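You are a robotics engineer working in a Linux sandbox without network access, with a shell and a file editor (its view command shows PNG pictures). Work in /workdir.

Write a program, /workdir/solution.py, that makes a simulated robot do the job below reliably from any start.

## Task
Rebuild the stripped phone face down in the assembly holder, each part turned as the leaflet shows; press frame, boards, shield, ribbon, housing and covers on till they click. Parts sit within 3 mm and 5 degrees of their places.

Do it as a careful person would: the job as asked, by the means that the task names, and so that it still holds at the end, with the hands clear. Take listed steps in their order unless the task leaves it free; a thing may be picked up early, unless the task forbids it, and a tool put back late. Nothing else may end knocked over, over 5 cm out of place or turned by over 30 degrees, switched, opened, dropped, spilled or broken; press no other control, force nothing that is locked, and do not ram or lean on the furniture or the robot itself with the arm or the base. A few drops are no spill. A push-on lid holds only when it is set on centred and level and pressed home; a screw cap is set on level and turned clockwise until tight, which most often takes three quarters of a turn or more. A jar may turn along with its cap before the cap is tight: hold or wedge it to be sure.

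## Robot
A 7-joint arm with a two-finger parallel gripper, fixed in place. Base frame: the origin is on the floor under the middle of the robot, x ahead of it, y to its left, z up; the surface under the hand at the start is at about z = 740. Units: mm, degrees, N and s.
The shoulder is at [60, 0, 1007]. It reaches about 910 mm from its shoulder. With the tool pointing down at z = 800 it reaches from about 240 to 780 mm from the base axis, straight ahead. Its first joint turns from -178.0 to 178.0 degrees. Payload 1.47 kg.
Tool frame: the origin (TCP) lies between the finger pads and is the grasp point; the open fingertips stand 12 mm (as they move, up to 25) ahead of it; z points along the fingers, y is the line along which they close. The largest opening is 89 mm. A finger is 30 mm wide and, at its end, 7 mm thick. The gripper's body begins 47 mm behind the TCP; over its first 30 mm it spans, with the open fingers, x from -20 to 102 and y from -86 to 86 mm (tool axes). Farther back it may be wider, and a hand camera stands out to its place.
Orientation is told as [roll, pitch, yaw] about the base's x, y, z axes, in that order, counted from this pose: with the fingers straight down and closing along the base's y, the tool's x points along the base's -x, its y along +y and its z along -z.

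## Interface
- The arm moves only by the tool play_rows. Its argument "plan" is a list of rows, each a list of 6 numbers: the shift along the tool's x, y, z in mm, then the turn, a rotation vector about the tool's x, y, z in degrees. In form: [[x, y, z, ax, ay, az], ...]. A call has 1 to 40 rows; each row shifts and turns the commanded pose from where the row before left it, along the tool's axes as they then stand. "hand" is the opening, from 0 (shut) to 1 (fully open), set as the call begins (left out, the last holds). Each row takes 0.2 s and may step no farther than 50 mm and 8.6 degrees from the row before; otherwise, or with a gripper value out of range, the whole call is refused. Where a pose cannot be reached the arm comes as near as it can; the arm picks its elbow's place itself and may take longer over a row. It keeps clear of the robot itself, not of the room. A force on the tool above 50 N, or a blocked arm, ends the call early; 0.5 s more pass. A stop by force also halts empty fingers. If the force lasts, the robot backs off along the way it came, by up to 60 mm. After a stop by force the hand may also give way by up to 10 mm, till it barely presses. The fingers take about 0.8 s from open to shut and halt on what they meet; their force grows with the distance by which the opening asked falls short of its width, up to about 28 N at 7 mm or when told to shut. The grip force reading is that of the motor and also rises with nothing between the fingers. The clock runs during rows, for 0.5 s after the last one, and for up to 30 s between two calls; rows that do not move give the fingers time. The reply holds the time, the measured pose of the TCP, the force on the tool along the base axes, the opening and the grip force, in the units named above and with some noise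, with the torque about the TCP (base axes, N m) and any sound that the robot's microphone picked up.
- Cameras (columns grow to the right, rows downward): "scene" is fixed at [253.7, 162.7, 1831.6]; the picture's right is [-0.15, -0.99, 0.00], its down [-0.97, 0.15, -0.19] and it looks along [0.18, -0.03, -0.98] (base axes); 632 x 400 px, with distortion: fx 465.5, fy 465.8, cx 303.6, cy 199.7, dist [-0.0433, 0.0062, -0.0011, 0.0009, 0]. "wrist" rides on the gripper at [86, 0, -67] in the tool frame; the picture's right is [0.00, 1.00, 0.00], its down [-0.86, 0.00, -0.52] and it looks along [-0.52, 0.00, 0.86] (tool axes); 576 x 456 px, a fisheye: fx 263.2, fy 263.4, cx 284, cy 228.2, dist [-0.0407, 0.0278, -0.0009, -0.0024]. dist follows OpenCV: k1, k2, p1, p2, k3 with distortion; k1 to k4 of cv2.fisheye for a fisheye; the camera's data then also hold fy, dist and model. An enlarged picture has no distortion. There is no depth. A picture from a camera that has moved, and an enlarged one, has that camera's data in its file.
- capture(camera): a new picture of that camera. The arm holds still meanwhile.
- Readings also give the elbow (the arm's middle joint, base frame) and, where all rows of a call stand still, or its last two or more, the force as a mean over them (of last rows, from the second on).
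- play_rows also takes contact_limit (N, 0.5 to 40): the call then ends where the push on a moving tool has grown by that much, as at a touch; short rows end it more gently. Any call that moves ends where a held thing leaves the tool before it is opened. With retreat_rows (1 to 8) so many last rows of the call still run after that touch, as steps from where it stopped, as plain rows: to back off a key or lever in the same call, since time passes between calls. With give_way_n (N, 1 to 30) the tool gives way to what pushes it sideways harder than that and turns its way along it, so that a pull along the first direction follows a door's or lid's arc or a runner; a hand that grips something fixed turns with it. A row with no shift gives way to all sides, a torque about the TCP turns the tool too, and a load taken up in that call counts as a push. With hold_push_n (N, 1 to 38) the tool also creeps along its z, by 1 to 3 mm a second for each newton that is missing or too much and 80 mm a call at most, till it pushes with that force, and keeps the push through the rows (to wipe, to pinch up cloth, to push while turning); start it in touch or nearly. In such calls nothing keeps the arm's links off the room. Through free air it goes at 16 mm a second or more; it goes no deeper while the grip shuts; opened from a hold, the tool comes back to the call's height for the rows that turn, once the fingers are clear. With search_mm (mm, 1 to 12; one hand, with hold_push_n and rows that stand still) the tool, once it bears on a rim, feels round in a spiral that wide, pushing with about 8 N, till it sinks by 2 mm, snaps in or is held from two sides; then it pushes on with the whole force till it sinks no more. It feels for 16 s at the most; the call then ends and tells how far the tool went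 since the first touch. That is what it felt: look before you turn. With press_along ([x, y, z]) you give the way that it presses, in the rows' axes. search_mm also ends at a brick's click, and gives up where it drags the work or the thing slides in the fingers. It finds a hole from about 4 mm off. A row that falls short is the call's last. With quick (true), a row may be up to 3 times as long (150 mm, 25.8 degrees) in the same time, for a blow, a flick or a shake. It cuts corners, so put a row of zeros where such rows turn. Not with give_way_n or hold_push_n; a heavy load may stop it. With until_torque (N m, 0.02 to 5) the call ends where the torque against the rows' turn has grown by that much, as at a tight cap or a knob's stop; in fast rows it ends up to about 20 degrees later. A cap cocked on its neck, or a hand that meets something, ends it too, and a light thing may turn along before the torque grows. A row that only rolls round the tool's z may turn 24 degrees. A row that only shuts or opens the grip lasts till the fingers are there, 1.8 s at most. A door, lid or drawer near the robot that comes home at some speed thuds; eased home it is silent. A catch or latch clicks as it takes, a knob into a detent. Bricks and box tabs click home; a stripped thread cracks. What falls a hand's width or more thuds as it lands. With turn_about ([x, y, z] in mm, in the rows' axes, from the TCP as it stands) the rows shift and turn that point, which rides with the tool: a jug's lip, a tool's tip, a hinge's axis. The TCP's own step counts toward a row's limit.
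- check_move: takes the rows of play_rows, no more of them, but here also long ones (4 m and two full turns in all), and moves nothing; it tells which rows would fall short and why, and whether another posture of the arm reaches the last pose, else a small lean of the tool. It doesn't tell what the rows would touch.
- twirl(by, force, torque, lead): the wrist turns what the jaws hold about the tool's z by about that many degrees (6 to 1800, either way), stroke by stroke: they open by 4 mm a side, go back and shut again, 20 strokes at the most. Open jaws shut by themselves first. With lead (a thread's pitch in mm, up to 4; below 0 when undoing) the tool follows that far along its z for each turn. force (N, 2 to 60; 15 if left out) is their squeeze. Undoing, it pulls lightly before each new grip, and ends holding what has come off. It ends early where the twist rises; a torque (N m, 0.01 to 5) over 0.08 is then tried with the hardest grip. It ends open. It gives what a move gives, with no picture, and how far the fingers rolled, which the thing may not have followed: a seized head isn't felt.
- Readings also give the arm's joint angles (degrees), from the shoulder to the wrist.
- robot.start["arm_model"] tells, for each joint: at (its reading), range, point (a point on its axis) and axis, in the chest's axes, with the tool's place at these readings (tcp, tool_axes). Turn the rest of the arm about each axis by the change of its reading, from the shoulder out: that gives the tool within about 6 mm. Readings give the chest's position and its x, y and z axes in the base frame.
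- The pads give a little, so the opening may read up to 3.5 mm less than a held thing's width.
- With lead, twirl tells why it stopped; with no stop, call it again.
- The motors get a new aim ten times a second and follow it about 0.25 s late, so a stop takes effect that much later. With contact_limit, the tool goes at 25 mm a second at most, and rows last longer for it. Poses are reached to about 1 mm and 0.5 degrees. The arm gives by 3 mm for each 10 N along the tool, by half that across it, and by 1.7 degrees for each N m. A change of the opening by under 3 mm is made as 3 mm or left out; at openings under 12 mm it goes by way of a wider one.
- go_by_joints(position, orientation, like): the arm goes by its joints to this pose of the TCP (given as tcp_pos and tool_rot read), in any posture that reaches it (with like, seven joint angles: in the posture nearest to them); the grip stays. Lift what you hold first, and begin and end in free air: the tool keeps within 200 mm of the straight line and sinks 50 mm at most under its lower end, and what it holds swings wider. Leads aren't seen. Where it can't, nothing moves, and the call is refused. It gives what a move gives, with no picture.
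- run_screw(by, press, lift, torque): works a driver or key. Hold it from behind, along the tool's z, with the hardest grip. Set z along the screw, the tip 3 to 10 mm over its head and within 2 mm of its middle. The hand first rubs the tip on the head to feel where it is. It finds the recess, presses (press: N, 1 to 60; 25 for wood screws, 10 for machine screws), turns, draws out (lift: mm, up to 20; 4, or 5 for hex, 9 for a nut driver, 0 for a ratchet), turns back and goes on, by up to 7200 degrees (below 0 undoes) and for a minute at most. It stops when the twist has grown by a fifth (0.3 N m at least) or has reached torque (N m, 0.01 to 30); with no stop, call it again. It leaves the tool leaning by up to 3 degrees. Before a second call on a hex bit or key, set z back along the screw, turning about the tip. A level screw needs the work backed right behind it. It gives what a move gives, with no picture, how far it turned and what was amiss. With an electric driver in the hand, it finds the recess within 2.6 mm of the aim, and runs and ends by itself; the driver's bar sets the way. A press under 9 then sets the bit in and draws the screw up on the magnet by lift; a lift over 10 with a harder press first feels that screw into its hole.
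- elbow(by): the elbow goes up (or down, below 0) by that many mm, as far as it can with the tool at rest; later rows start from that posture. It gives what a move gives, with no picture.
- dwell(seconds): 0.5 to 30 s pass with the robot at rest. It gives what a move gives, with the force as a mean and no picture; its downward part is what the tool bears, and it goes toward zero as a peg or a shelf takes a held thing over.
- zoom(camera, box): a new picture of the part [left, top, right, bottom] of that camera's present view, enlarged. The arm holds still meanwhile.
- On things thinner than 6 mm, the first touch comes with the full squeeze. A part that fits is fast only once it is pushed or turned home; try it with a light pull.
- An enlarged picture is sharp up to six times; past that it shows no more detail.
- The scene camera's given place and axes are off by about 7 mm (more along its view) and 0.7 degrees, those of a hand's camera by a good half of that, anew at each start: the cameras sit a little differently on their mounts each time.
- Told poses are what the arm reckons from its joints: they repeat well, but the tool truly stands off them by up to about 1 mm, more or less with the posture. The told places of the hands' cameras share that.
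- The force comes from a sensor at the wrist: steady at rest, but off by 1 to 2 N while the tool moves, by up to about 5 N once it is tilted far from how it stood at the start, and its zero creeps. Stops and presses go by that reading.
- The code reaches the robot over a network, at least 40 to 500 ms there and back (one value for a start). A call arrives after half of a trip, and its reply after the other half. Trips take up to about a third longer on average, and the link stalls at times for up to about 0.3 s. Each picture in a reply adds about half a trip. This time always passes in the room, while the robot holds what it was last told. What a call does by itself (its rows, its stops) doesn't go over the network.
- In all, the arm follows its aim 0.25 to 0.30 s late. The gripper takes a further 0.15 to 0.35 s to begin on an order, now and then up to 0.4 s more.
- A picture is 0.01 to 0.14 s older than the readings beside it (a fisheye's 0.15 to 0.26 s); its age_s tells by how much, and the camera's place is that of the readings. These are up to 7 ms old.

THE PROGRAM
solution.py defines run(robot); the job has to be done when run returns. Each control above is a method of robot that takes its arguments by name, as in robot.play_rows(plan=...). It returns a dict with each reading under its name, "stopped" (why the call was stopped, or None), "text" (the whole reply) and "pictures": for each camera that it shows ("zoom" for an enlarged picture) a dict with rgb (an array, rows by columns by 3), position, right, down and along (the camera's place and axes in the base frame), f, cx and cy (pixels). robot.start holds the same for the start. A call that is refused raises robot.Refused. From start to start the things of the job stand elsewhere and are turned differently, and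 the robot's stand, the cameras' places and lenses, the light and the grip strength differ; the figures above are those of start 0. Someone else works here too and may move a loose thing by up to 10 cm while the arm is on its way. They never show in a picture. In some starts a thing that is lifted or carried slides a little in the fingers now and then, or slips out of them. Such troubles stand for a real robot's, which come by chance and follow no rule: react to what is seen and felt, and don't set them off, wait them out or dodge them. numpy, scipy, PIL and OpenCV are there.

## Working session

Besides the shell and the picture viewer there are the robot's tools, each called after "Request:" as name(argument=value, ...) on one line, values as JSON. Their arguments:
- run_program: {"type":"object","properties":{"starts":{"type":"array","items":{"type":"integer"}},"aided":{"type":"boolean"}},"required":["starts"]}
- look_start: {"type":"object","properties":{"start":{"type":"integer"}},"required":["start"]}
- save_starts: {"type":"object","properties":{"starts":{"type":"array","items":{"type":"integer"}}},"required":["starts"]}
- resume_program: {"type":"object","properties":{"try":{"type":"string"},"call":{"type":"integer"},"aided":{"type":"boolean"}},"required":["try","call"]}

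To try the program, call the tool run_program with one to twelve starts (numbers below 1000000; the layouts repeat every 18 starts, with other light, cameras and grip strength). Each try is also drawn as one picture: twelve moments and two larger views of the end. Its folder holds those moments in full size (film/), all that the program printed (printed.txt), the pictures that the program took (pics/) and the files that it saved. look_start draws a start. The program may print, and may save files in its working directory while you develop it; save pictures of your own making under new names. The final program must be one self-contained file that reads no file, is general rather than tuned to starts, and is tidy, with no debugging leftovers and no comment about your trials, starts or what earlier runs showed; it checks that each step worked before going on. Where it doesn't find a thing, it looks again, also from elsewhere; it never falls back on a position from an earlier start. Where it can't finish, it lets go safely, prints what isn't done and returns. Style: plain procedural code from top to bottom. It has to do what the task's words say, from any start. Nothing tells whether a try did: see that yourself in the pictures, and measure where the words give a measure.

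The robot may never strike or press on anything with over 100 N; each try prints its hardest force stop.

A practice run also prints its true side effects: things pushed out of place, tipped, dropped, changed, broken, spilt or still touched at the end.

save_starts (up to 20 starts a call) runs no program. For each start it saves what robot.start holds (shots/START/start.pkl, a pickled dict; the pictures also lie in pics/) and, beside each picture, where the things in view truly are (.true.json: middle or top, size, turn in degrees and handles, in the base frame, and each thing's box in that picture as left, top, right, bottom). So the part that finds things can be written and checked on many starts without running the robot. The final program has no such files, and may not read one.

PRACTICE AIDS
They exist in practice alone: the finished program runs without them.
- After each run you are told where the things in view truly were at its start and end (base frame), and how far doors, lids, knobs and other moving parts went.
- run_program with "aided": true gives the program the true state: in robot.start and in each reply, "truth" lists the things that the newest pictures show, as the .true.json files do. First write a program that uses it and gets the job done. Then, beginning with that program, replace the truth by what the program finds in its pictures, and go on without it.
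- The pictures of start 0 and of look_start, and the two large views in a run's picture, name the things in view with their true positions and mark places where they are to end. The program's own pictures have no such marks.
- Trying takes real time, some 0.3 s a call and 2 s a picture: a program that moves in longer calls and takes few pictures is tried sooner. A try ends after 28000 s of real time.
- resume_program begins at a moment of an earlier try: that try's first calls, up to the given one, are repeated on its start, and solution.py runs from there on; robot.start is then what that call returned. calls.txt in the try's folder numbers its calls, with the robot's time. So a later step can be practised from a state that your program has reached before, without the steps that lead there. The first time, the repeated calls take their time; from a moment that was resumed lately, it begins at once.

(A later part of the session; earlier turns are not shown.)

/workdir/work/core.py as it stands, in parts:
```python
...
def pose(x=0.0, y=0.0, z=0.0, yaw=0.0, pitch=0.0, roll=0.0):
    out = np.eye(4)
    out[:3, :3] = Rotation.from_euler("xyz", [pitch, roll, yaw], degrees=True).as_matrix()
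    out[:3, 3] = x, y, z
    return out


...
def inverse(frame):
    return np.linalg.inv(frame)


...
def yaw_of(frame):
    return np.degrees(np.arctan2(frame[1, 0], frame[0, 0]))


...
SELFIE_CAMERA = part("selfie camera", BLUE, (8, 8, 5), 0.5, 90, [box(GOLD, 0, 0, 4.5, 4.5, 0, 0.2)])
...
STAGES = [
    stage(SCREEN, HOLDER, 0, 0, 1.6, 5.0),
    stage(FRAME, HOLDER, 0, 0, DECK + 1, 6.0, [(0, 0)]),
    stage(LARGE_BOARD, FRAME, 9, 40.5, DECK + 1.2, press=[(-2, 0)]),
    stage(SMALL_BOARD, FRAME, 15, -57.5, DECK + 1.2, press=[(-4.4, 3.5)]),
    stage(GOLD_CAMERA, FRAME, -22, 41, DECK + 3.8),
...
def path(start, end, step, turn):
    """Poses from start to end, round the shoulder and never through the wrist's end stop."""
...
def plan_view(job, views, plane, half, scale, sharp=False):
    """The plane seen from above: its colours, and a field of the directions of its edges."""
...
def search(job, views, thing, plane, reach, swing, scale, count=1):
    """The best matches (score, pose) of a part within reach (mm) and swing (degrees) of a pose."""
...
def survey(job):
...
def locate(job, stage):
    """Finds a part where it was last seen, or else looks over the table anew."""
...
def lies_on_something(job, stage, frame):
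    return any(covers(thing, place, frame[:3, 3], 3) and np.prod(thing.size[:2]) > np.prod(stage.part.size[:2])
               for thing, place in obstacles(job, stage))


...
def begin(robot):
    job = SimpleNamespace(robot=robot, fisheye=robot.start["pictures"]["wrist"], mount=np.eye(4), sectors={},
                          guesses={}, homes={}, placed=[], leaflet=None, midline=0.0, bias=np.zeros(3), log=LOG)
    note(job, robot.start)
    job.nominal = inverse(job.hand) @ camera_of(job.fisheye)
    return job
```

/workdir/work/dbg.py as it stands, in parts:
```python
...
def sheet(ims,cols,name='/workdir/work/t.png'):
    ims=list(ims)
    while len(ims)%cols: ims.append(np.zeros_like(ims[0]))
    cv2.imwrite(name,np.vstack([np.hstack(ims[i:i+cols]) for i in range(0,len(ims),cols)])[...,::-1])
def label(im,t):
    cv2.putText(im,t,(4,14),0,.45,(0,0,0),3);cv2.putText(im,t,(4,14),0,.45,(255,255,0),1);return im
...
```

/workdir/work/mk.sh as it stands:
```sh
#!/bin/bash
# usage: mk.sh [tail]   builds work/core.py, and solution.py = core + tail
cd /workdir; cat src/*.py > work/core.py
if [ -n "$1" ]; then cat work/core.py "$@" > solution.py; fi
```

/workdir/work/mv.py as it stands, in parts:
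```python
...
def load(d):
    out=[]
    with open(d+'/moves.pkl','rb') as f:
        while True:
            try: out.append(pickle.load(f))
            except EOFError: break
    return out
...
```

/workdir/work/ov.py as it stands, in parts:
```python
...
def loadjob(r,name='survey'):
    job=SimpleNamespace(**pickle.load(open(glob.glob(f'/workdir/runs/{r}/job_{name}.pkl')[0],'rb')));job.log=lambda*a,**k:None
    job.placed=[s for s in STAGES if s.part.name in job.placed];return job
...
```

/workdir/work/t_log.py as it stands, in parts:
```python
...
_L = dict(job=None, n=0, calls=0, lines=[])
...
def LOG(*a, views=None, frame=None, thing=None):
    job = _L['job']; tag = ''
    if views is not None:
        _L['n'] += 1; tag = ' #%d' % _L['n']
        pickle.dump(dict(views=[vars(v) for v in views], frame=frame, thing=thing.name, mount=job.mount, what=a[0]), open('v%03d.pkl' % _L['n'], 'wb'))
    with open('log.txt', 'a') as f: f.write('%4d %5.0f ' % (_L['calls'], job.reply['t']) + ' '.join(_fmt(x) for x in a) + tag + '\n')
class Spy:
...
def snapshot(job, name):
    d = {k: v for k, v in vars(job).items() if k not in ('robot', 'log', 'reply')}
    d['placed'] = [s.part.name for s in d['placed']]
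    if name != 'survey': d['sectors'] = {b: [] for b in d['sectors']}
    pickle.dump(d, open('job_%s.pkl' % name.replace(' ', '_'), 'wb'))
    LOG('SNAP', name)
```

```bash
cd /workdir && cat src/f_handle.py
```

```text
# ---------------------------------------------------------------- getting about

def reachable(job, hand):
    _, radius, twist = polar(hand)
    return 235 < radius < 716 and abs(twist) < 150 and clear_of_leaflet(job, hand)


def travel(job, target, **options):
    """Goes to the target by way of a height that clears the holder's pins, and round the leaflet."""
    height = max(TABLE + 68, min(job.aim[2, 3], target[2, 3]))
    start, end = (at_height(frame, max(frame[2, 3], height)) for frame in (job.aim, target))
    stops = [start, end]
    middle = (np.array(polar(start)) + polar(end)) / 2
    for inward in (40, 80, 120, 160):
        if all(clear_of_leaflet(job, frame) for a, b in zip(stops, stops[1:]) for frame in path(a, b, 20, 8)[1:-1]):
            break
        stops = [start, from_polar(middle[0], max(middle[1] - inward, 260), middle[2], height), end]
    stops = stops[int(start[2, 3] == job.aim[2, 3]):] + [target] * int(end[2, 3] != target[2, 3])
    return move(job, *stops, **options)


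def settle(job, target, point, tolerance):
    """Brings a point that rides with the hand onto its place, to a tolerance in x, y, z and yaw.

    The arm halts up to half a millimetre off and skips smaller steps, so it goes out and back
    along each axis that is off, and comes down afresh, till the readings agree.
    """
    tilt = inverse(level(target)) @ target
    for attempt in range(24):
        error = np.r_[apply(target, point) - apply(job.hand, point), wrap(yaw_of(target) - yaw_of(job.hand))]
        off = np.abs(error) > np.array(tolerance) * (1 + attempt / 20)
        if not off.any():
            break
        x, y, z, yaw = np.r_[job.aim[:3, 3], yaw_of(job.aim)] + off * error * np.where(np.abs(error) > 0.8, 1, 0.25)
        swing = 2.2 + attempt * 0.37 % 0.9
        dx, dy, _, turn = off * swing * (-1) ** attempt
        stops = [pose(x + dx, y + dy, z + swing, yaw + turn / 2), pose(x, y, z + swing, yaw), pose(x, y, z, yaw)]
        if not move(job, *[stop @ tilt for stop in stops], rest=0):
            return False
    job.log("settle", attempt, error)
    return True


def set_opening(job, opening):
    return move(job, rest=5, opening=opening)


# ---------------------------------------------------------------- room for the fingers

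def seat_of(job, stage):
    return job.phone @ stage.seat


def obstacles(job, stage):
    """The things, with their poses, that the fingers have to miss when they handle a part."""
    things = [(HOLDER, job.holder)] + [(other.part, seat_of(job, other)) for other in job.placed]
    return things + [(other.part, job.guesses[other.part.name][0]) for other in STAGES
                     if other is not stage and other not in job.placed and job.guesses[other.part.name]]


def floor_under(things, tips, width, opening):
    """The height of the tallest thing under the fingertips, as they move between width and opening."""
    across = np.arange(width / 2 + 0.4, opening / 2 + 8, 0.7)
    spots = apply(tips, corners(np.r_[-across, across], np.linspace(-15.5, 15.5, 27), [0]))
    floor = TABLE
    for thing, frame in things:
        if apart(frame, tips) < (np.linalg.norm(thing.size[:2]) + opening) / 2 + 20:
            local, height = apply(inverse(level(frame)), spots), np.full(len(spots), -np.inf)
            for outline in thing.outlines + thing.studs:
                height[depth_inside(outline, local) > 0] = outline.z if outline.colour else -np.inf
            floor = max(floor, frame[2, 3] + height.max())
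    return floor


def grips(job, stage, frame):
    """The ways to take a part that lies at this pose, the best first.

    Each has the fingertips' pose in the part's frame, the width between them, and how high over
    its seat the part has to be let go for them to clear its neighbours.
    """
    thing, seat, things = stage.part, seat_of(job, stage), obstacles(job, stage)
    options = []
    for turn in (0, 180, 90, 270):
        width, length = thing.size[:2][::1 if turn % 180 == 0 else -1]
        limit = max(8, length / 2 - 18)
        for shift in np.arange(-limit, limit + 0.1) if width < 75 else ():
            tips = pose(yaw=turn) @ pose(0, shift, -stage.depth)
            if not all(reachable(job, place @ tips @ pose(z=lead(width))) for place in (frame, seat)):
                continue
            if floor_under(things, frame @ tips, width, width + 7) > (frame @ tips)[2, 3]:
                continue
            floor = floor_under(things, seat @ tips, width, max(width + 3.5, 12.2))
            lift = max(floor + 0.5 - (seat @ tips)[2, 3], 1.5 if stage.press else 0.4)
            cost = lift + 0.06 * abs(shift) + (0, 1, 2, 1)[turn // 90]
            options.append(SimpleNamespace(tips=tips, width=width, lift=lift, cost=cost))
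    return sorted(options, key=lambda option: option.cost)


# ---------------------------------------------------------------- looking at a part

def look_at(job, thing, frame, margin):
    half = thing.size[:2] / 2 + margin
    return look(job, apply(frame, corners((-half[0], half[0]), (-half[1], half[1]), [0])))


def crossing(job, views, frames):
    """The point nearest to the lines of sight from the cameras through these poses."""
    normal, right = np.zeros((3, 3)), np.zeros(3)
    for view, frame in zip(views, frames):
        ray = frame[:3, 3] - camera_pose(job, view)[:3, 3]
        across = np.eye(3) - np.outer(ray, ray) / (ray @ ray)
        normal, right = normal + across, right + across @ frame[:3, 3]
    return np.linalg.solve(normal, right)


def viewpoint(job, frame, height, twists):
    """A pose of the hand over a thing from which the camera sees it, at the first twist that will do."""
    bearing, radius, _ = polar(frame)
    for higher in (0, 40, 80):
        for twist in twists:
            hand = from_polar(bearing, np.clip(radius, 245, 705), twist, frame[2, 3] + height + higher)
            if reachable(job, hand):
                return hand
    return None


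def upright(job, thing, frame):
    """Of the poses in which a part looks the same, the one that is turned most like the phone."""
    turn = yaw_of(frame) - yaw_of(job.phone)
    return frame @ pose(yaw=wrap(turn, thing.period) - turn)


def sight(job, stage, guess, reach, swing):
    """Measures a part near a guess, from two sides. Returns its pose, or None where it isn't there."""
    thing, guess = stage.part, upright(job, stage.part, guess)
    twist = np.clip(polar(guess)[2], -80, 80)
    side = -1 if twist > 0 else 1
    views, frames = [], []
    for height, turns in ((65, (70, -70, 110)), (50, (0, -30, -60))):
        hand = viewpoint(job, at_height(guess, max(guess[2, 3], TABLE + 16)), height, twist + side * np.array(turns))
        if hand is None:
            return None
        travel(job, hand, opening=FULL_OPENING, rest=4)
        view = look_at(job, thing, guess, reach)
        if view is None:
            return None
        score, guess = spot(job, view, thing, level(guess), reach, swing)
        job.log("spot", thing.name, score, guess)
        if score < 0.1:
            return None
        views.append(view)
        frames.append(guess)
        reach, swing = min(reach, 14), min(swing, 10)
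    guess[:3, 3] = crossing(job, views, frames)
    frames = [spot(job, view, thing, guess, 1.8, 3)[1] for view in views]
    guess = frames[1]
    guess[:3, 3] = crossing(job, views, frames)
    flat, flat_share = refine(job, views, thing.outlines, guess, (3, 3, 3, 0.2, 0.2, 5))
    frame, share = refine(job, views, thing.outlines, flat, (3, 3, 3, 8, 8, 5))
    job.log("sight", thing.name, flat_share, flat, share, frame, views=views, frame=frame, thing=thing)
    if flat_share > share - 0.05:
        frame, share = flat, flat_share
    return upright(job, thing, frame) if share > 0.5 else None


def locate(job, stage):
    """Finds a part where it was last seen, or else looks over the table anew."""
    name = stage.part.name
    for attempt in range(3):
        for guess in job.guesses[name]:
            frame = sight(job, stage, guess, 22, 25)
            if frame is not None:
                job.guesses[name] = [frame]
                return frame
        if attempt < 2:
            bearings = sorted(job.sectors)
            job.sectors = {}
            for bearing in bearings:
                overview(job, bearing + (12, -20)[attempt])
            hide_leaflet(job)
            list_guesses(job, [stage.part])
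    raise Trouble(f"the {name} wasn't found")


def see_held(job, stage, held):
    """Measures how a part sits in the hand. Returns its pose in the hand's frame, or None."""
    thing = stage.part
    view = look_at(job, thing, job.hand @ held, 6)
    guess = view.hand @ held
    found = guess.copy()
    found[:3, 3] = spot(job, view, thing, guess, 4, 2)[1][:3, 3]
    fits = [refine(job, [view], thing.outlines, start, (3, 3, 0.05, 1.5, 1.5, 0.3)) for start in (guess, found)]
    frame, share = max(fits, key=lambda fit: fit[1])
    job.log("held", thing.name, fits[0][1], fits[1][1], inverse(view.hand) @ frame, view.hand[:3, 3] - job.hand[:3, 3], views=[view], frame=frame, thing=thing)
    return inverse(view.hand) @ frame if share > 0.5 else None


def see_phone(job, stage, held):
    """Measures anew where the phone lies, by the thing on which the held part is aligned."""
    stack = [(HOLDER, pose(z=-PAD_HEIGHT))] + [(other.part, other.seat) for other in job.placed]
    first = [thing for thing, _ in stack].index(stage.on)
    view = look_at(job, stage.part, seat_of(job, stage), 30 if stage.on is HOLDER else 22)
    hiding = [(thing, job.phone @ seat) for thing, seat in stack[first + 1:]] + [(stage.part, view.hand @ held)]
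    for thing, place in hiding:
        half = thing.size[:2] / 2 + 0.9
        blot(job, view, place, (-half[0], half[0]), (-half[1], half[1]), (-thing.size[2], 0.3))
    frame, share = refine(job, [view], stage.on.outlines, job.phone @ stack[first][1], (1, 1, 0.02, 0.02, 0.02, 0.3))
    before = seat_of(job, stage)
    if share > 0.4:
        job.phone = frame @ inverse(stack[first][1])
    job.log("base", stage.on.name, share, inverse(before) @ seat_of(job, stage), views=[view], frame=frame, thing=stage.on)


# ---------------------------------------------------------------- handling a part

def pick(job, stage, frame, grip):
    """Takes a part by its sides. Returns its pose in the hand's frame, or None."""
    hand = frame @ grip.tips @ pose(-job.midline, 0, lead(grip.width))
    travel(job, raised(hand, stage.depth + 8), opening=grip.width + 7)
    if touch(job, hand, 2.0, 3.0) is None and settle(job, hand, (0, 0, -lead(grip.width)), (0.7, 0.9, 0.25, 9)):
        set_opening(job, max(grip.width - 12, 0))
        job.log("gripped", job.opening, job.reply["finger_force"], job.reply["ft_force"], grip.tips, grip.lift)
        if grip.width - 4.5 < job.opening < grip.width + 2.5:
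            held = pose(job.midline, 0, frame[2, 3] - job.hand[2, 3] - stage.depth) @ inverse(grip.tips)
            held = see_held(job, stage, held)
            if held is not None and move(job, raised(job.aim, 8), step=4, rest=0):
                return held
        set_opening(job, grip.width + 7)
    move(job, raised(job.aim, 15), step=6, rest=0)
    return None


def place(job, stage, held, grip):
    """Sets the held part onto its seat and lets go. Returns whether it got there."""
    between_pins = stage.on is HOLDER
    over = level(seat_of(job, stage)) @ inverse(level(held))
    if not travel(job, over @ pose(0, 0 if between_pins else -14, 20), step=35, rest=4):
        return False
    held = see_held(job, stage, held)
    if held is None:
        return False
    job.midline = held[0, 3]
    see_phone(job, stage, held)
    seat = level(seat_of(job, stage))
    over = raised(seat @ inverse(level(held)), grip.lift)
    entry = 12 if between_pins else 4
    slack = 0.3 if between_pins else 0.15
    move(job, raised(over, entry + 8), raised(over, entry), rest=0)
    settle(job, raised(over, entry), held[:3, 3], (slack, slack, 0.3, 12 / stage.part.size[1]))
    touch(job, raised(job.aim, -entry), 2.0, 2.0)
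    job.log("down", bool(job.reply["stopped"]), inverse(seat) @ job.hand @ held, job.reply["ft_force"])
    set_opening(job, max(grip.width + 3.5, 12.2))
    move(job, raised(job.aim, 18), step=6, rest=0)
    return True


def press(job, stage, frame):
    """Pushes a part home with the shut fingers. Returns whether it clicked."""
    for x, y in stage.press:
        hand = level(frame) @ pose(x - job.midline, y, lead(0))
        travel(job, raised(hand, 20), opening=0, rest=3)
        move(job, raised(hand, 6), rest=0)
        job.log("touch", touch(job, raised(hand, -6)) - hand[2, 3], (job.hand @ pose(z=-lead(0)))[2, 3] - seat_of(job, stage)[2, 3])
        for force in (16, 23, 30, 36):
            touch(job, raised(job.aim, -16), force, 1.0)
            clicked = "snap" in job.reply.get("heard", "")
            if clicked:
                break
        job.log("press", force, (job.hand @ pose(z=-lead(0)))[2, 3] - seat_of(job, stage)[2, 3], job.reply["ft_force"])
        move(job, raised(hand, 20), step=10, rest=0)
        if clicked:
            return True
    return False


def free_spot(job):
    """A bare spot on the table near the holder, with room for the fingers."""
    half, scale = 320, 0.25
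    bare, _ = table_map(job, half, scale)
    room = cv2.distanceTransform(np.pad(bare, 1).astype(np.uint8), cv2.DIST_L2, 5)[1:-1, 1:-1] / scale
    rows, columns = np.nonzero(room > 15)
    x, y = columns / scale - half, rows / scale - half
    for index in np.argsort(np.hypot(x, y) - 20 * np.minimum(room[rows, columns], 40)):
        spot = at_height(level(job.holder), TABLE) @ pose(x[index], y[index])
        if 280 < polar(spot)[1] < 660 and all(reachable(job, spot @ pose(z=25, yaw=turn)) for turn in (-70, 0, 70)):
            return spot
    raise Trouble("there is no room on the table")


def set_aside(job, stage, held, grip):
    """Puts the held part down on the table."""
    target = raised(free_spot(job), stage.part.size[2])
    over = target @ inverse(level(held))
    if travel(job, raised(over, 8), step=35):
        touch(job, raised(over, -4))
        set_opening(job, grip.width + 7)
        move(job, raised(job.aim, 18), step=6, rest=0)
        job.guesses[stage.part.name] = [target]
        job.log("aside", stage.part.name, target)


def lies_on_something(job, stage, frame):
    return any(covers(thing, place, frame[:3, 3], 3) and np.prod(thing.size[:2]) > np.prod(stage.part.size[:2])
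               for thing, place in obstacles(job, stage))


def clear_strays(job):
    """Takes small parts that lie on the holder or on other parts out of the way."""
    for stage in STAGES:
        for attempt in range(3):
            if stage.part is not SELFIE_CAMERA:
                break
            frame = locate(job, stage)
            job.log("stray", frame, inverse(job.holder) @ frame, lies_on_something(job, stage, frame))
            if not lies_on_something(job, stage, frame):
                break
            options = grips(job, stage, level(frame))
            if not options:
                raise Trouble("no grip for stray")
            held = pick(job, stage, level(frame), options[0])
            if held is not None:
                set_aside(job, stage, held, options[0])


def install(job, stage):
    name = stage.part.name
    for attempt in range(4):
        frame = locate(job, stage)
        seat = seat_of(job, stage)
        if apart(frame, seat) < 3:
            break
        options = grips(job, stage, level(frame))
        if not options:
            raise Trouble("no grip for " + name)
        held = pick(job, stage, level(frame), options[0])
        if held is not None and options[0].lift > 6:
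            set_aside(job, stage, held, options[0])
        elif held is not None and place(job, stage, held, options[0]):
            job.guesses[name] = [seat_of(job, stage)]
        elif held is not None:
            job.log("LOST", name, job.hand, frame, seat)
            job.guesses[name] = [at_height(job.hand @ held, TABLE + 16)]
    else:
        raise Trouble("lost " + name)
    job.log("placed", name, inverse(seat) @ frame)
    if stage.press:
        job.log("CLICK", name, press(job, stage, frame))
        frame = sight(job, stage, seat, 6, 6)
        job.log("pressed", name, inverse(seat) @ frame)
    if stage.part is FRAME:
        job.phone = frame @ inverse(stage.seat)
    job.placed.append(stage)
```

```bash
cd /workdir && ls runs | tail -40 | tr '\n' ' '; echo; cat work/ov.py work/lg.sh work/ed.py work/sv.py; ls work; python3 - <<'E'
import json,glob,numpy as np
for n in range(18):
    f=sorted(glob.glob(f'/workdir/shots/{n}/pics/*scene*.true.json'))
    d=json.load(open(f[0]))
    if n==0: print(type(d), (d[0] if isinstance(d,list) else {k:str(v)[:300] for k,v in d.items()}))
E
```

```text
007_start0 008_start0 009_start18 009_start19 009_start20 009_start21 009_start22 009_start23 010_start21 011_start0 012_start0 013_start0 014_start0 015_start0 016_start0 017_start0 018_start0 019_start0 020_start0 021_start0 022_start0 023_start0 024_start0 024_start2 025_start1 025_start10 025_start11 025_start12 025_start13 025_start3 025_start4 025_start5 025_start6 025_start7 025_start8 025_start9 026_start2 027_start0 027_start10 027_start6 
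import sys;sys.path.insert(0,'/workdir/work')
from dbg import *
def loadjob(r,name='survey'):
    job=SimpleNamespace(**pickle.load(open(glob.glob(f'/workdir/runs/{r}/job_{name}.pkl')[0],'rb')));job.log=lambda*a,**k:None
    job.placed=[s for s in STAGES if s.part.name in job.placed];return job
if __name__=='__main__':
    job=loadjob(sys.argv[1]);views=[v for s in job.sectors.values() for v in s]
    c,_,_=plan_view(job,views,at_height(level(job.holder),757)@pose(float(sys.argv[2]),float(sys.argv[3])),(float(sys.argv[4]),float(sys.argv[5])),float(sys.argv[6]))
    cv2.imwrite('/workdir/work/t.png',c[::-1,:,::-1])
#!/bin/bash
# usage: lg.sh RUNGLOB pattern
for d in /workdir/runs/$1*; do echo "== $d"; grep -E "$2" $d/log.txt | cut -c1-${3:-170}; done
import glob
def sub(a,b,n=1):
    hits=[f for f in sorted(glob.glob('/workdir/src/*.py')) if a in open(f).read()]
    assert len(hits)==1,(hits,a)
    s=open(hits[0]).read()
    assert n!=1 or s.count(a)==1,(s.count(a),a)
    open(hits[0],'w').write(s.replace(a,b))
def func(name,new):
    """replace a whole top-level function"""
    import re
    hits=[f for f in sorted(glob.glob('/workdir/src/*.py')) if re.search(r'^def %s\('%name,open(f).read(),re.M)]
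    assert len(hits)==1,(hits,name)
    s=open(hits[0]).read()
    i=re.search(r'^def %s\('%name,s,re.M).start()
    m=re.search(r'\n\n\n(?=\S)',s[i:])
    j=i+m.start() if m else len(s.rstrip('\n'))
    if new.strip(): s=s[:i]+new.strip('\n')+s[j:]
    else: s=s[:i-3]+s[j:]
    open(hits[0],'w').write(s)
"""usage: sv.py RUN n1 n2 ... : overlays of logged views"""
import sys;sys.path.insert(0,'/workdir/work')
from dbg import *
run=sys.argv[1];ims=[];size=420
for a in sys.argv[2:]:
    if a.startswith('s='): size=int(a[2:]);continue
    raw=a.endswith('r');a=a.rstrip('r')
    d=pickle.load(open(glob.glob(f'/workdir/runs/{run}*/v{int(a):03d}.pkl')[0],'rb'));job=SimpleNamespace(mount=d['mount'])
    for v in d['views']:
        ims.append(label(overlay(job,SimpleNamespace(**v),BY[d['thing']].outlines,None if raw else d['frame'],size,crop=False),f"#{a} {d['what']} {d['thing']}"))
sheet(ims,min(len(ims),max(1,1300//size)))
arm.py
ba.py
base.py
core.py
dbg.py
ds.py
ed.py
f1.py
fitgeo.py
g1.py
g2.py
g2.txt
g3.py
g3.txt
geo.py
lay.py
leaf.png
leafA.png
leafB.png
leafC.png
lg.sh
m1.png
m2.png
m3.png
m4.png
m5.png
matches.pkl
mk.sh
mv.py
ov.py
plot.py
resume.py
runs
scenes0.png
scenes1.png
scenes2.png
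src_v1
sv.py
t.png
t2.png
t_dead.py
t_deep.py
t_first.py
t_go.py
t_log.py
t_pinch.py
t_state.py
t_survey.py
v1.py
v2.py
v3.py
v4.py
v5.py
v6.py
v7.py
work
<class 'dict'> {'time_s': '0.0', 'things': "[{'name': 'copper backed screen', 'centre': [428.0, 358.0, 754.0], 'size': [66.0, 142.0, 2.0], 'yaw': -92.0, 'tilt': 0, 'foot_top_z': [753.0, 755.0], 'box': [193, 198, 226, 260]}, {'name': 'large camera module', 'centre': [623.0, 205.0, 756.0], 'size': [14.0, 14.0, 6.0], 'yaw': -105.0, 'tilt': 0, 'f"}
```

```bash
cd /workdir && cat work/dbg.py | head -40; python3 - <<'E'
import json,glob,numpy as np
for n in range(18):
    f=sorted(glob.glob(f'/workdir/shots/{n}/pics/*scene*.true.json'))
    th={t['name']:t for t in json.load(open(f[0]))['things']}
    if n==0: print([(k,v['size']) for k,v in th.items()])
    h=[v for k,v in th.items() if 'holder' in k]
    s=[v for k,v in th.items() if 'selfie' in k or 'front' in k]
    if not h or not s: print(n,'missing',len(h),len(s)); continue
    h,s=h[0],s[0];a=np.radians(h['yaw']);d=np.array(s['centre'][:2])-h['centre'][:2]
    print(n,'holder',h['centre'],h['yaw'],'selfie',s['centre'],s['yaw'],s['tilt'],'rel',np.round([d@[np.cos(a),np.sin(a)],d@[-np.sin(a),np.cos(a)]]),s['yaw']-h['yaw'])
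E
```

```text
import sys;sys.path.insert(0,'/workdir/work')
from core import *
import pickle,time,glob,json
np.set_printoptions(precision=2,suppress=True,linewidth=200)
BY={p.name:p for p in [s.part for s in STAGES]+[HOLDER]}
def fmt(T): 
    l=inverse(level(T))@T;r=np.degrees(turn_of(l))
    return '(%.2f %.2f %.2f | %.2f | %.1f %.1f)'%(*T[:3,3],yaw_of(T),r[0],r[1])
def overlay(job,view,outlines,T,size=576,gam=1.0,crop=True):
    k=2
    im=((view.rgb/255.)**gam*255).astype(np.uint8)
    im=cv2.resize(im,None,fx=k,fy=k,interpolation=cv2.INTER_CUBIC)
    fr=cv2.resize(view.free,None,fx=k,fy=k,interpolation=cv2.INTER_NEAREST)
    cs,_=cv2.findContours(1-fr,cv2.RETR_LIST,cv2.CHAIN_APPROX_SIMPLE);cv2.drawContours(im,cs,-1,(0,0,255),1)
    if T is not None:
        m=edge_model(outlines,np.clip(sum(o.half.sum() for o in outlines) / 80, 0.4, 2))
        m2,ok,px,_,_=find_edges(job,view,m,T,.3)
        uv=(project(job,view,apply(T,m2[:,:3]))+.5)*k-.5
        for p,o in zip(uv,ok): cv2.circle(im,(int(round(p[0])),int(round(p[1]))),2,(0,255,0) if o else (255,0,0),-1)
        if crop and len(uv):
            c=(uv.min(0)+uv.max(0))/2;h=(uv.max(0)-uv.min(0)).max()*.7
            a=np.maximum(c-h,0).astype(int);b=(c+h).astype(int);im=im[a[1]:b[1],a[0]:b[0]]
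    s=size/max(im.shape[:2]);im=cv2.resize(im,None,fx=s,fy=s,interpolation=cv2.INTER_AREA)
    o=np.zeros((size,size,3),np.uint8);o[:min(size,im.shape[0]),:min(size,im.shape[1])]=im[:size,:size];return o
def sheet(ims,cols,name='/workdir/work/t.png'):
    ims=list(ims)
    while len(ims)%cols: ims.append(np.zeros_like(ims[0]))
    cv2.imwrite(name,np.vstack([np.hstack(ims[i:i+cols]) for i in range(0,len(ims),cols)])[...,::-1])
def label(im,t):
    cv2.putText(im,t,(4,14),0,.45,(0,0,0),3);cv2.putText(im,t,(4,14),0,.45,(255,255,0),1);return im
import copy
def fit_outline(job,pairs,o,reaches=(1,.7,.5,.35,.3),side=0,fixz=False):
    """pairs: (view, frame). Fits middle, half, z of one outline."""
    o=copy.deepcopy(o)
    if side==0: o.wall=0
    for w in reaches:
        m=edge_model([o],.4);A=[];b=[]
        if side: m=m[m[:,6]!=0]
        for v,T in pairs:
            e=find_edges(job,v,m,T,w)
[('copper backed screen', [66.0, 142.0, 2.0]), ('large camera module', [14.0, 14.0, 6.0]), ('gold camera module', [11.0, 11.0, 6.0]), ('blue selfie camera', [8.0, 8.0, 5.0]), ('red ear speaker', [16.0, 8.0, 5.0]), ('round vibration motor', [9.0, 9.0, 5.0]), ('black loudspeaker', [17.0, 11.0, 5.0]), ('yellow headphone jack', [7.0, 14.0, 5.0]), ('white pouch battery', [56.0, 66.0, 5.0]), ('pocketed middle frame', [66.0, 142.0, 6.0]), ('large teal circuit board', [42.0, 27.0, 2.0]), ('small teal port board', [30.0, 21.0, 4.0]), ('silver shield can', [19.0, 16.0, 3.0]), ('orange ribbon link', [10.0, 87.0, 2.0]), ('black inner housing', [66.0, 142.0, 5.0]), ('steel blue back plate', [66.0, 142.0, 1.0])]
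0 missing 0 1
1 missing 0 1
2 missing 0 0
3 missing 0 1
4 missing 0 0
5 missing 0 0
6 missing 0 1
7 missing 0 1
8 missing 0 0
9 missing 0 0
10 missing 0 0
11 missing 0 0
12 missing 0 0
13 missing 0 1
14 missing 0 0
15 missing 0 0
16 missing 0 0
17 missing 0 1
```

```bash
cd /workdir && work/lg.sh 024_start2 "." 150 | sed -n 30,75p; work/lg.sh 025_start1 "stray|sight selfie" 150 | head -30
```

```text
  48   114 held screen 0.96 0.96 (0.18 1.16 -15.34 | -0.10 | -0.1 0.3) [ 0.09  0.27 -0.17] #4
  49   114 base assembly holder 0.91 (-0.34 0.15 -0.03 | -0.05 | -0.0 0.0) #5
  59   133 settle 9 [ 0.1  -0.21 -0.1  -0.06]
  60   135 down False (-0.21 0.20 0.70 | 0.06 | 0.1 0.3) [0.2, 0.4, 0.2]
  64   144 spot screen 0.56 (445.56 74.96 759.94 | -90.01 | 0.0 0.0)
  66   149 spot screen 0.55 (445.56 74.96 759.94 | -90.18 | 0.0 0.0)
  66   149 sight screen 0.86 (445.79 75.05 760.07 | -90.10 | -0.1 -0.2) 0.86 (445.79 75.05 760.06 | -90.10 | -0.1 -0.2) #6
  66   149 placed screen (-0.09 -0.10 0.13 | 0.06 | -0.1 -0.1)
  66   149 SNAP screen
  68   154 spot frame 0.30 (467.69 459.43 756.00 | -108.74 | 0.0 0.0)
  70   159 spot frame 0.32 (469.29 460.08 756.00 | -108.69 | 0.0 0.0)
  70   159 sight frame 0.46 (468.54 459.49 756.73 | -108.62 | 0.2 0.2) 0.80 (469.32 459.70 757.99 | -108.69 | -0.0 -0.1) #7
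  73   167 settle 1 [ 2.95  0.78 -0.17 -0.29]
  74   169 gripped 66.00 27.90 [0.2, 0.7, 0.8] (0.00 0.00 -6.00 | 0.00 | 0.0 0.0) 1.50
  75   169 held frame 0.55 0.81 (0.16 2.57 -14.54 | -0.07 | 0.2 0.3) [0.04 0.2  0.14] #8
  78   177 held frame 0.83 0.83 (0.16 2.57 -14.50 | -0.08 | 0.2 0.3) [ 0.01 -0.19 -0.18] #9
  79   177 base assembly holder 0.90 (0.16 0.04 -0.03 | -0.03 | -0.0 0.0) #10
  83   185 settle 3 [ 0.08  0.31  0.14 -0.  ]
  84   188 down True (0.31 0.12 1.76 | 0.00 | 0.2 -0.0) [0.4, 0.0, 0.8]
  88   196 spot frame 0.31 (446.58 74.03 764.52 | -90.12 | 0.0 0.0)
  90   201 spot frame 0.35 (445.98 74.80 764.52 | -90.39 | 0.0 0.0)
  90   201 sight frame 0.82 (446.13 74.65 766.23 | -90.26 | -0.1 -0.1) 0.82 (446.13 74.65 766.23 | -90.26 | -0.1 -0.2) #11
  90   201 placed frame (0.17 0.19 1.72 | -0.07 | -0.0 0.0)
  93   208 touch -3.66 -1.94
  94   211 press 16 -3.86 [-0.6, 0.1, 3.0]
  95   211 TEXT ['heard: snap']
  95   215 press 22 -5.16 [-0.7, 0.1, 3.0]
  98   220 spot frame 0.35 (446.59 74.34 764.52 | -89.96 | 0.0 0.0)
 100   225 spot frame 0.40 (445.94 74.34 764.52 | -90.19 | 0.0 0.0)
 100   225 sight frame 0.76 (446.20 74.40 764.71 | -90.16 | -0.1 -0.3) 0.75 (446.19 74.39 764.69 | -90.16 | -0.1 -0.3) #12
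 100   225 pressed frame (0.42 0.26 0.20 | 0.02 | -0.1 -0.2)
 100   225 SNAP frame
 102   230 spot large board 0.76 (500.92 -67.22 756.00 | -86.89 | 0.0 0.0)
 104   235 spot large board 0.77 (501.44 -66.47 756.00 | -86.61 | 0.0 0.0)
 104   235 sight large board 0.93 (500.53 -66.66 754.86 | -86.65 | -0.2 -0.0) 0.93 (500.53 -66.66 754.85 | -86.64 | -0.3 -0.0) #13
 108   244 settle 2 [-0.18  0.45 -0.02 -0.45]
 109   246 gripped 41.90 27.80 [0.4, 0.2, 0.5] (0.00 6.00 -3.70 | 0.00 | 0.0 0.0) 4.06
 110   246 held large board 0.83 0.83 (0.19 -6.35 -20.37 | -0.19 | 0.1 -0.3) [0.16 0.25 0.17] #14
 113   252 held large board 0.98 0.98 (0.19 -6.28 -20.32 | -0.20 | -0.0 -0.3) [ 0.22  0.   -0.11] #15
 114   252 base frame 0.85 (-0.07 0.10 0.02 | 0.05 | 0.0 0.0) #16
 117   258 settle 2 [ 0.13  0.12  0.3  -0.11]
 118   259 down False (0.02 0.07 3.46 | 0.11 | 0.1 -0.6) [0.0, -0.2, 0.5]
 122   268 spot large board 0.74 (486.42 63.88 764.89 | -89.38 | 0.0 0.0)
 124   272 spot large board 0.76 (485.54 64.94 764.89 | -90.09 | 0.0 0.0)
 124   272 sight large board 0.96 (486.74 65.19 766.58 | -89.53 | -0.1 -0.3) 0.96 (486.74 65.19 766.57 | -89.50 | -0.2 -0.3) #17
 124   272 placed large board (0.17 -0.04 1.69 | 0.58 | -0.0 0.0)
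== /workdir/runs/025_start1
  34    83 sight selfie camera 0.91 (376.24 -28.34 755.56 | -84.94 | -0.0 -0.0) 0.91 (376.24 -28.34 755.56 | -84.91 | -0.2 -0.3) #2
  34    83 stray (376.24 -28.34 755.56 | -84.94 | -0.0 -0.0) (2.19 -71.21 5.57 | 5.04 | -0.1 -0.1) True
  34    83 FAIL Traceback (most recent call last):   File "solution.py", line 1160, in run     clear_strays(job); snapshot(job, 'strays')     ~~~~~~~~
 250   476 sight selfie camera 0.50 (383.29 -52.21 764.67 | -90.28 | 0.1 0.0) 0.60 (383.25 -52.20 764.81 | -91.68 | 7.1 3.3) #41
== /workdir/runs/025_start10
  39    85 sight selfie camera 1.00 (171.69 424.83 750.16 | -69.82 | 0.0 0.0) 1.00 (171.69 424.83 750.16 | -69.80 | 0.1 0.0) #2
  39    85 stray (171.69 424.83 750.16 | -69.82 | 0.0 0.0) (-152.99 -125.64 0.17 | -24.61 | -0.0 -0.1) False
  39    85 SNAP strays
 243   450 sight selfie camera 1.00 (171.81 424.98 750.48 | -69.79 | 0.1 -0.0) 1.00 (171.80 424.98 750.48 | -69.72 | 0.4 -0.0) #37
 271   495 sight selfie camera 0.92 (411.18 450.96 766.64 | -46.53 | -0.1 -0.1) 0.92 (411.18 450.96 766.64 | -46.42 | -0.3 -0.6) #41
== /workdir/runs/025_start11
  39    96 sight selfie camera 0.78 (306.88 17.10 744.56 | -108.98 | 0.0 -0.0) 0.78 (306.89 17.09 744.56 | -108.91 | 0.4 -0.1) #2
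  39    96 stray (306.88 17.10 744.56 | -108.98 | 0.0 -0.0) (58.61 -189.75 -5.03 | -19.08 | -0.0 -0.0) False
  39    96 SNAP strays
 269   554 sight selfie camera 0.99 (307.74 17.23 745.21 | -109.10 | 0.1 0.0) 0.99 (307.74 17.23 745.21 | -108.97 | 0.9 0.1) #41
 289   590 sight selfie camera 0.87 (558.84 77.89 766.35 | -90.09 | 0.0 -0.2) 0.93 (558.85 77.89 766.38 | -89.67 | 0.1 -2.1) #45
== /workdir/runs/025_start12
  39    88 sight selfie camera 0.92 (673.46 380.70 745.04 | -89.02 | 0.0 0.0) 0.91 (673.37 380.70 745.04 | -88.54 | 2.2 0.2) #2
  39    88 stray (673.46 380.70 745.04 | -89.02 | 0.0 0.0) (80.96 98.22 -4.73 | -44.00 | 0.0 0.0) False
  39    88 SNAP strays
 272   512 sight selfie camera 1.00 (673.44 380.66 744.86 | -88.91 | -0.0 0.1) 1.00 (673.44 380.66 744.86 | -89.01 | -0.3 0.6) #41
== /workdir/runs/025_start13
  39    90 sight selfie camera 0.92 (394.99 456.05 745.46 | -28.15 | -0.0 -0.0) 0.92 (394.99 456.05 745.45 | -28.10 | -0.2 -0.1) #2
  39    90 stray (394.99 456.05 745.46 | -28.15 | -0.0 -0.0) (-68.62 55.47 -4.68 | 16.94 | -0.0 0.0) False
  39    90 SNAP strays
 262   508 sight selfie camera 0.72 (395.12 456.09 745.44 | -28.33 | -0.1 0.0) 0.71 (395.11 456.08 745.43 | -28.29 | -0.3 0.2) #38
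 274   536 sight selfie camera 0.76 (395.34 456.45 746.21 | -28.04 | 0.1 0.0) 0.76 (395.35 456.46 746.21 | -28.15 | 0.4 0.3) #40
 285   562 sight selfie camera 0.72 (394.64 455.86 745.66 | -27.89 | -0.0 0.0) 0.71 (394.63 455.85 745.65 | -27.91 | -0.1 0.1) #42
 302   599 sight selfie camera 0.93 (393.61 454.51 745.09 | -27.64 | -0.1 0.0) 0.92 (393.61 454.52 745.09 | -27.69 | -0.5 0.4) #44
```

```bash
cd /workdir && cat > work/t_stray.py <<'E'
def run(robot):
    job = _L['job'] = begin(Spy(robot))
    try:
        survey(job); snapshot(job, 'survey')
        stage = [s for s in STAGES if s.part is SELFIE_CAMERA][0]
        frame = locate(job, stage)
        LOG("stray", frame, inverse(job.holder) @ frame, lies_on_something(job, stage, frame))
    except Exception:
        LOG('FAIL', traceback.format_exc()[-400:].replace('\n', ' '))
E
work/mk.sh work/t_log.py work/t_stray.py
```

```text
(no output)
```

Request:
run_program(starts=[14,15,16,17])

```text
start 14: the program ran to its end; ended at 88 s after 39 calls; force stops 0; side effects: none; picture: runs/028_start14/film.png
truly, at the start (base frame, mm): copper backed screen middle [397.0, 212.0, 754.0], turned -113.0 degrees; large camera module middle [528.0, 86.0, 756.0], turned -94.0 degrees; gold camera module middle [525.0, 42.0, 756.0], turned -94.0 degrees; red ear speaker middle [483.0, 45.0, 755.0], turned -94.0 degrees; black loudspeaker middle [403.0, 95.0, 756.0], turned -94.0 degrees; yellow headphone jack middle [442.0, 48.0, 756.0], turned -94.0 degrees; white pouch battery middle [363.0, -213.0, 755.0], turned -88.0 degrees; pocketed middle frame middle [435.0, 305.0, 756.0], turned -113.0 degrees; large teal circuit board middle [503.0, -191.0, 754.0], turned -88.0 degrees; small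 teal port board middle [453.0, -193.0, 755.0], turned -88.0 degrees; silver shield can middle [400.0, 51.0, 754.0], turned -94.0 degrees; orange ribbon link middle [483.0, -236.0, 753.0], turned -88.0 degrees; black inner housing middle [345.0, -316.0, 752.0], turned -95.0 degrees; steel blue back plate middle [337.0, -416.0, 754.0], turned -95.0 degrees; twin lens cover middle [355.0, 76.0, 755.0], turned -94.0 degrees; small parts rest middle [443.0, 70.0, 746.0], turned -94.0 degrees
truly, at the end (base frame, mm): copper backed screen middle [397.0, 212.0, 754.0], turned -113.0 degrees; large camera module middle [528.0, 86.0, 756.0], turned -94.0 degrees; gold camera module middle [525.0, 42.0, 756.0], turned -94.0 degrees; blue selfie camera middle [584.0, 133.0, 743.0], turned 146.0 degrees; red ear speaker middle [483.0, 45.0, 755.0], turned -94.0 degrees; round vibration motor middle [445.0, 92.0, 755.0], turned -94.0 degrees; black loudspeaker middle [403.0, 95.0, 756.0], turned -94.0 degrees; yellow headphone jack middle [442.0, 48.0, 756.0], turned -94.0 degrees; white pouch battery middle [363.0, -213.0, 755.0], turned -88.0 degrees; pocketed middle frame middle [435.0, 305.0, 756.0], turned -113.0 degrees; large teal circuit board middle [503.0, -191.0, 754.0], turned -88.0 degrees; small teal port board middle [453.0, -193.0, 755.0], turned -88.0 degrees; silver shield can middle [400.0, 51.0, 754.0], turned -94.0 degrees; orange ribbon link middle [483.0, -236.0, 753.0], turned -88.0 degrees; black inner housing middle [345.0, -316.0, 752.0], turned -95.0 degrees; steel blue back plate middle [337.0, -416.0, 754.0], turned -95.0 degrees

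start 15: the program ran to its end; ended at 91 s after 39 calls; force stops 0; side effects: none; picture: runs/028_start15/film.png
truly, at the start (base frame, mm): copper backed screen middle [260.0, 438.0, 754.0], turned -47.0 degrees; large camera module middle [484.0, 530.0, 756.0], turned -48.0 degrees; gold camera module middle [513.0, 497.0, 756.0], turned -48.0 degrees; red ear speaker middle [482.0, 469.0, 755.0], turned -48.0 degrees; round vibration motor middle [422.0, 474.0, 755.0], turned -48.0 degrees; black loudspeaker middle [390.0, 445.0, 756.0], turned -48.0 degrees; yellow headphone jack middle [451.0, 441.0, 756.0], turned -48.0 degrees; white pouch battery middle [567.0, 215.0, 755.0], turned -50.0 degrees; pocketed middle frame middle [192.0, 511.0, 756.0], turned -47.0 degrees; large teal circuit board middle [663.0, 320.0, 754.0], turned -50.0 degrees; small teal port board middle [625.0, 288.0, 755.0], turned -50.0 degrees; silver shield can middle [420.0, 413.0, 754.0], turned -48.0 degrees; orange ribbon link middle [674.0, 272.0, 753.0], turned -50.0 degrees; black inner housing middle [634.0, 112.0, 752.0], turned -50.0 degrees; steel blue back plate middle [698.0, 35.0, 754.0], turned -50.0 degrees; twin lens cover middle [371.0, 398.0, 755.0], turned -48.0 degrees
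truly, at the end (base frame, mm): copper backed screen middle [260.0, 438.0, 754.0], turned -47.0 degrees; large camera module middle [484.0, 530.0, 756.0], turned -48.0 degrees; gold camera module middle [513.0, 497.0, 756.0], turned -48.0 degrees; blue selfie camera middle [588.0, 357.0, 753.0], turned -126.0 degrees; red ear speaker middle [482.0, 469.0, 755.0], turned -48.0 degrees; round vibration motor middle [422.0, 474.0, 755.0], turned -48.0 degrees; black loudspeaker middle [390.0, 445.0, 756.0], turned -48.0 degrees; yellow headphone jack middle [451.0, 441.0, 756.0], turned -48.0 degrees; white pouch battery middle [567.0, 215.0, 755.0], turned -50.0 degrees; pocketed middle frame middle [192.0, 511.0, 756.0], turned -47.0 degrees; large teal circuit board middle [663.0, 320.0, 754.0], turned -50.0 degrees; small teal port board middle [625.0, 288.0, 755.0], turned -50.0 degrees; silver shield can middle [420.0, 413.0, 754.0], turned -48.0 degrees; orange ribbon link middle [674.0, 272.0, 753.0], turned -50.0 degrees; black inner housing middle [634.0, 112.0, 752.0], turned -50.0 degrees; steel blue back plate middle [698.0, 35.0, 754.0], turned -50.0 degrees

start 16: the program ran to its end; ended at 110 s after 38 calls; force stops 0; side effects: none; picture: runs/028_start16/film.png
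truly, at the start (base frame, mm): copper backed screen middle [451.0, 295.0, 754.0], turned -121.0 degrees; large camera module middle [557.0, 182.0, 756.0], turned -92.0 degrees; gold camera module middle [556.0, 139.0, 756.0], turned -92.0 degrees; red ear speaker middle [514.0, 140.0, 755.0], turned -92.0 degrees; round vibration motor middle [473.0, 185.0, 755.0], turned -92.0 degrees; black loudspeaker middle [431.0, 187.0, 756.0], turned -92.0 degrees; yellow headphone jack middle [472.0, 141.0, 756.0], turned -92.0 degrees; white pouch battery middle [436.0, -117.0, 755.0], turned -90.0 degrees; pocketed middle frame middle [504.0, 381.0, 756.0], turned -121.0 degrees; large teal circuit board middle [577.0, -99.0, 754.0], turned -90.0 degrees; small teal port board middle [527.0, -99.0, 755.0], turned -90.0 degrees; silver shield can middle [430.0, 143.0, 754.0], turned -92.0 degrees; orange ribbon link middle [555.0, -143.0, 753.0], turned -90.0 degrees; black inner housing middle [462.0, -244.0, 752.0], turned -123.0 degrees; steel blue back plate middle [408.0, -328.0, 754.0], turned -123.0 degrees; twin lens cover middle [385.0, 166.0, 755.0], turned -92.0 degrees
truly, at the end (base frame, mm): copper backed screen middle [451.0, 295.0, 754.0], turned -121.0 degrees; large camera module middle [557.0, 182.0, 756.0], turned -92.0 degrees; gold camera module middle [556.0, 139.0, 756.0], turned -92.0 degrees; blue selfie camera middle [485.0, -72.0, 744.0], turned 59.0 degrees; red ear speaker middle [514.0, 140.0, 755.0], turned -92.0 degrees; round vibration motor middle [473.0, 185.0, 755.0], turned -92.0 degrees; black loudspeaker middle [431.0, 187.0, 756.0], turned -92.0 degrees; yellow headphone jack middle [472.0, 141.0, 756.0], turned -92.0 degrees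; white pouch battery middle [436.0, -117.0, 755.0], turned -90.0 degrees; pocketed middle frame middle [504.0, 381.0, 756.0], turned -121.0 degrees; large teal circuit board middle [577.0, -99.0, 754.0], turned -90.0 degrees; small teal port board middle [527.0, -99.0, 755.0], turned -90.0 degrees; silver shield can middle [430.0, 143.0, 754.0], turned -92.0 degrees; orange ribbon link middle [555.0, -143.0, 753.0], turned -90.0 degrees; black inner housing middle [462.0, -244.0, 752.0], turned -123.0 degrees; steel blue back plate middle [408.0, -328.0, 754.0], turned -123.0 degrees

start 17: the program ran to its end; ended at 92 s after 34 calls; force stops 0; side effects: none; picture: runs/028_start17/film.png
truly, at the start (base frame, mm): copper backed screen middle [387.0, 275.0, 754.0], turned -113.0 degrees; large camera module middle [485.0, 151.0, 756.0], turned -93.0 degrees; gold camera module middle [483.0, 107.0, 756.0], turned -93.0 degrees; blue selfie camera middle [315.0, -62.0, 743.0], turned -157.0 degrees; red ear speaker middle [441.0, 109.0, 755.0], turned -93.0 degrees; round vibration motor middle [401.0, 155.0, 755.0], turned -93.0 degrees; black loudspeaker middle [359.0, 158.0, 756.0], turned -93.0 degrees; yellow headphone jack middle [399.0, 112.0, 756.0], turned -93.0 degrees; white pouch battery middle [324.0, -151.0, 755.0], turned -95.0 degrees; pocketed middle frame middle [426.0, 367.0, 756.0], turned -113.0 degrees; large teal circuit board middle [466.0, -146.0, 754.0], turned -95.0 degrees; small teal port board middle [416.0, -142.0, 755.0], turned -95.0 degrees; silver shield can middle [357.0, 114.0, 754.0], turned -93.0 degrees; orange ribbon link middle [440.0, -188.0, 753.0], turned -95.0 degrees; black inner housing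 middle [390.0, -294.0, 752.0], turned -89.0 degrees; steel blue back plate middle [391.0, -394.0, 754.0], turned -89.0 degrees
truly, at the end (base frame, mm): copper backed screen middle [387.0, 275.0, 754.0], turned -113.0 degrees; large camera module middle [485.0, 151.0, 756.0], turned -93.0 degrees; gold camera module middle [483.0, 107.0, 756.0], turned -93.0 degrees; blue selfie camera middle [315.0, -62.0, 743.0], turned -157.0 degrees; red ear speaker middle [441.0, 109.0, 755.0], turned -93.0 degrees; black loudspeaker middle [359.0, 158.0, 756.0], turned -93.0 degrees; yellow headphone jack middle [399.0, 112.0, 756.0], turned -93.0 degrees; white pouch battery middle [324.0, -151.0, 755.0], turned -95.0 degrees; pocketed middle frame middle [426.0, 367.0, 756.0], turned -113.0 degrees; large teal circuit board middle [466.0, -146.0, 754.0], turned -95.0 degrees; small teal port board middle [416.0, -142.0, 755.0], turned -95.0 degrees; silver shield can middle [357.0, 114.0, 754.0], turned -93.0 degrees; orange ribbon link middle [440.0, -188.0, 753.0], turned -95.0 degrees; black inner housing middle [390.0, -294.0, 752.0], turned -89.0 degrees; steel blue back plate middle [391.0, -394.0, 754.0], turned -89.0 degrees; twin lens cover middle [312.0, 139.0, 755.0], turned -93.0 degrees
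```

```bash
cd /workdir && work/lg.sh 028 "stray|FAIL|spot|guesses selfie" 170; cat > work/strays.py <<'E'
import sys;sys.path.insert(0,'/workdir/work')
from ov import *
import re
ims=[]
for r in sys.argv[1:]:
    d=glob.glob(f'/workdir/runs/{r}')[0]
    job=loadjob(r);views=[v for s in job.sectors.values() for v in s]
    l=[l for l in open(d+'/log.txt') if ' stray (' in l][0]
    x,y,z=map(float,re.search(r'\((\S+) (\S+) (\S+)',l).groups())
    c,_,_=plan_view(job,views,pose(x,y,z,yaw_of(job.holder)),(60,60),2.6)
    c=np.ascontiguousarray(c[::-1]);cv2.circle(c,(c.shape[1]//2,c.shape[0]//2),22,(255,0,255),1)
    ims.append(label(c,r))
sheet(ims,4)
E
python3 work/strays.py 025_start1 025_start3 025_start4 025_start5 025_start6 025_start8 025_start9 025_start12 025_start13 025_start10 028_start14 028_start15 028_start16 028_start17 025_start11 025_start7
```

```text
== /workdir/runs/028_start14
  35    48 guesses selfie camera [(0.74, 584.0, 129.0, -129), (0.2, 450.0, -8.0, -73), (0.13, 445.0, -189.0, -94)]
  37    83 spot selfie camera 0.75 (588.93 135.36 756.00 | -125.75 | 0.0 0.0)
  39    88 spot selfie camera 0.85 (587.27 129.97 756.00 | -123.25 | 0.0 0.0)
  39    88 stray (583.62 132.45 745.04 | -124.09 | 0.0 0.0) (-207.62 137.42 -4.98 | -34.14 | -0.0 0.1) False
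== /workdir/runs/028_start15
  35    52 guesses selfie camera [(0.46, 589.0, 356.0, -30), (0.22, 557.0, 287.0, -52), (0.17, 459.0, 385.0, -20)]
  37    86 spot selfie camera 0.85 (589.82 356.67 756.00 | -35.43 | 0.0 0.0)
  39    91 spot selfie camera 0.85 (589.28 357.06 756.00 | -36.00 | 0.0 0.0)
  39    91 stray (589.28 356.72 755.42 | -35.39 | -0.0 -0.1) (39.39 71.05 5.13 | 9.41 | -0.1 0.0) True
== /workdir/runs/028_start16
  30    59 guesses selfie camera [(0.19, 497.0, -47.0, -161), (0.15, 521.0, -93.0, -94), (0.13, 587.0, -82.0, -94)]
  32    92 spot selfie camera 0.16 (502.56 -46.11 756.00 | -88.27 | 0.0 0.0)
  34    98 spot selfie camera 0.07 (502.93 -41.01 756.00 | -105.41 | 0.0 0.0)
  36   104 spot selfie camera 0.21 (533.94 -88.26 756.00 | -88.09 | 0.0 0.0)
  38   109 spot selfie camera 0.16 (535.58 -87.21 756.00 | -89.80 | 0.0 0.0)
  38   109 stray (533.94 -87.03 753.54 | -90.63 | 1.2 10.6) (113.14 35.82 3.81 | -0.77 | 1.1 10.6) True
== /workdir/runs/028_start17
  30    53 guesses selfie camera [(0.75, 319.0, -67.0, -161), (0.21, 449.0, 42.0, -73), (0.19, 447.0, -96.0, -83)]
  32    86 spot selfie camera 0.78 (318.62 -66.57 756.00 | -65.82 | 0.0 0.0)
  34    91 spot selfie camera 0.73 (321.31 -59.87 756.00 | -67.18 | 0.0 0.0)
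  34    91 stray (314.37 -61.52 745.73 | -66.93 | 0.0 0.0) (37.39 -131.81 -4.41 | 22.98 | 0.0 0.0) False
```

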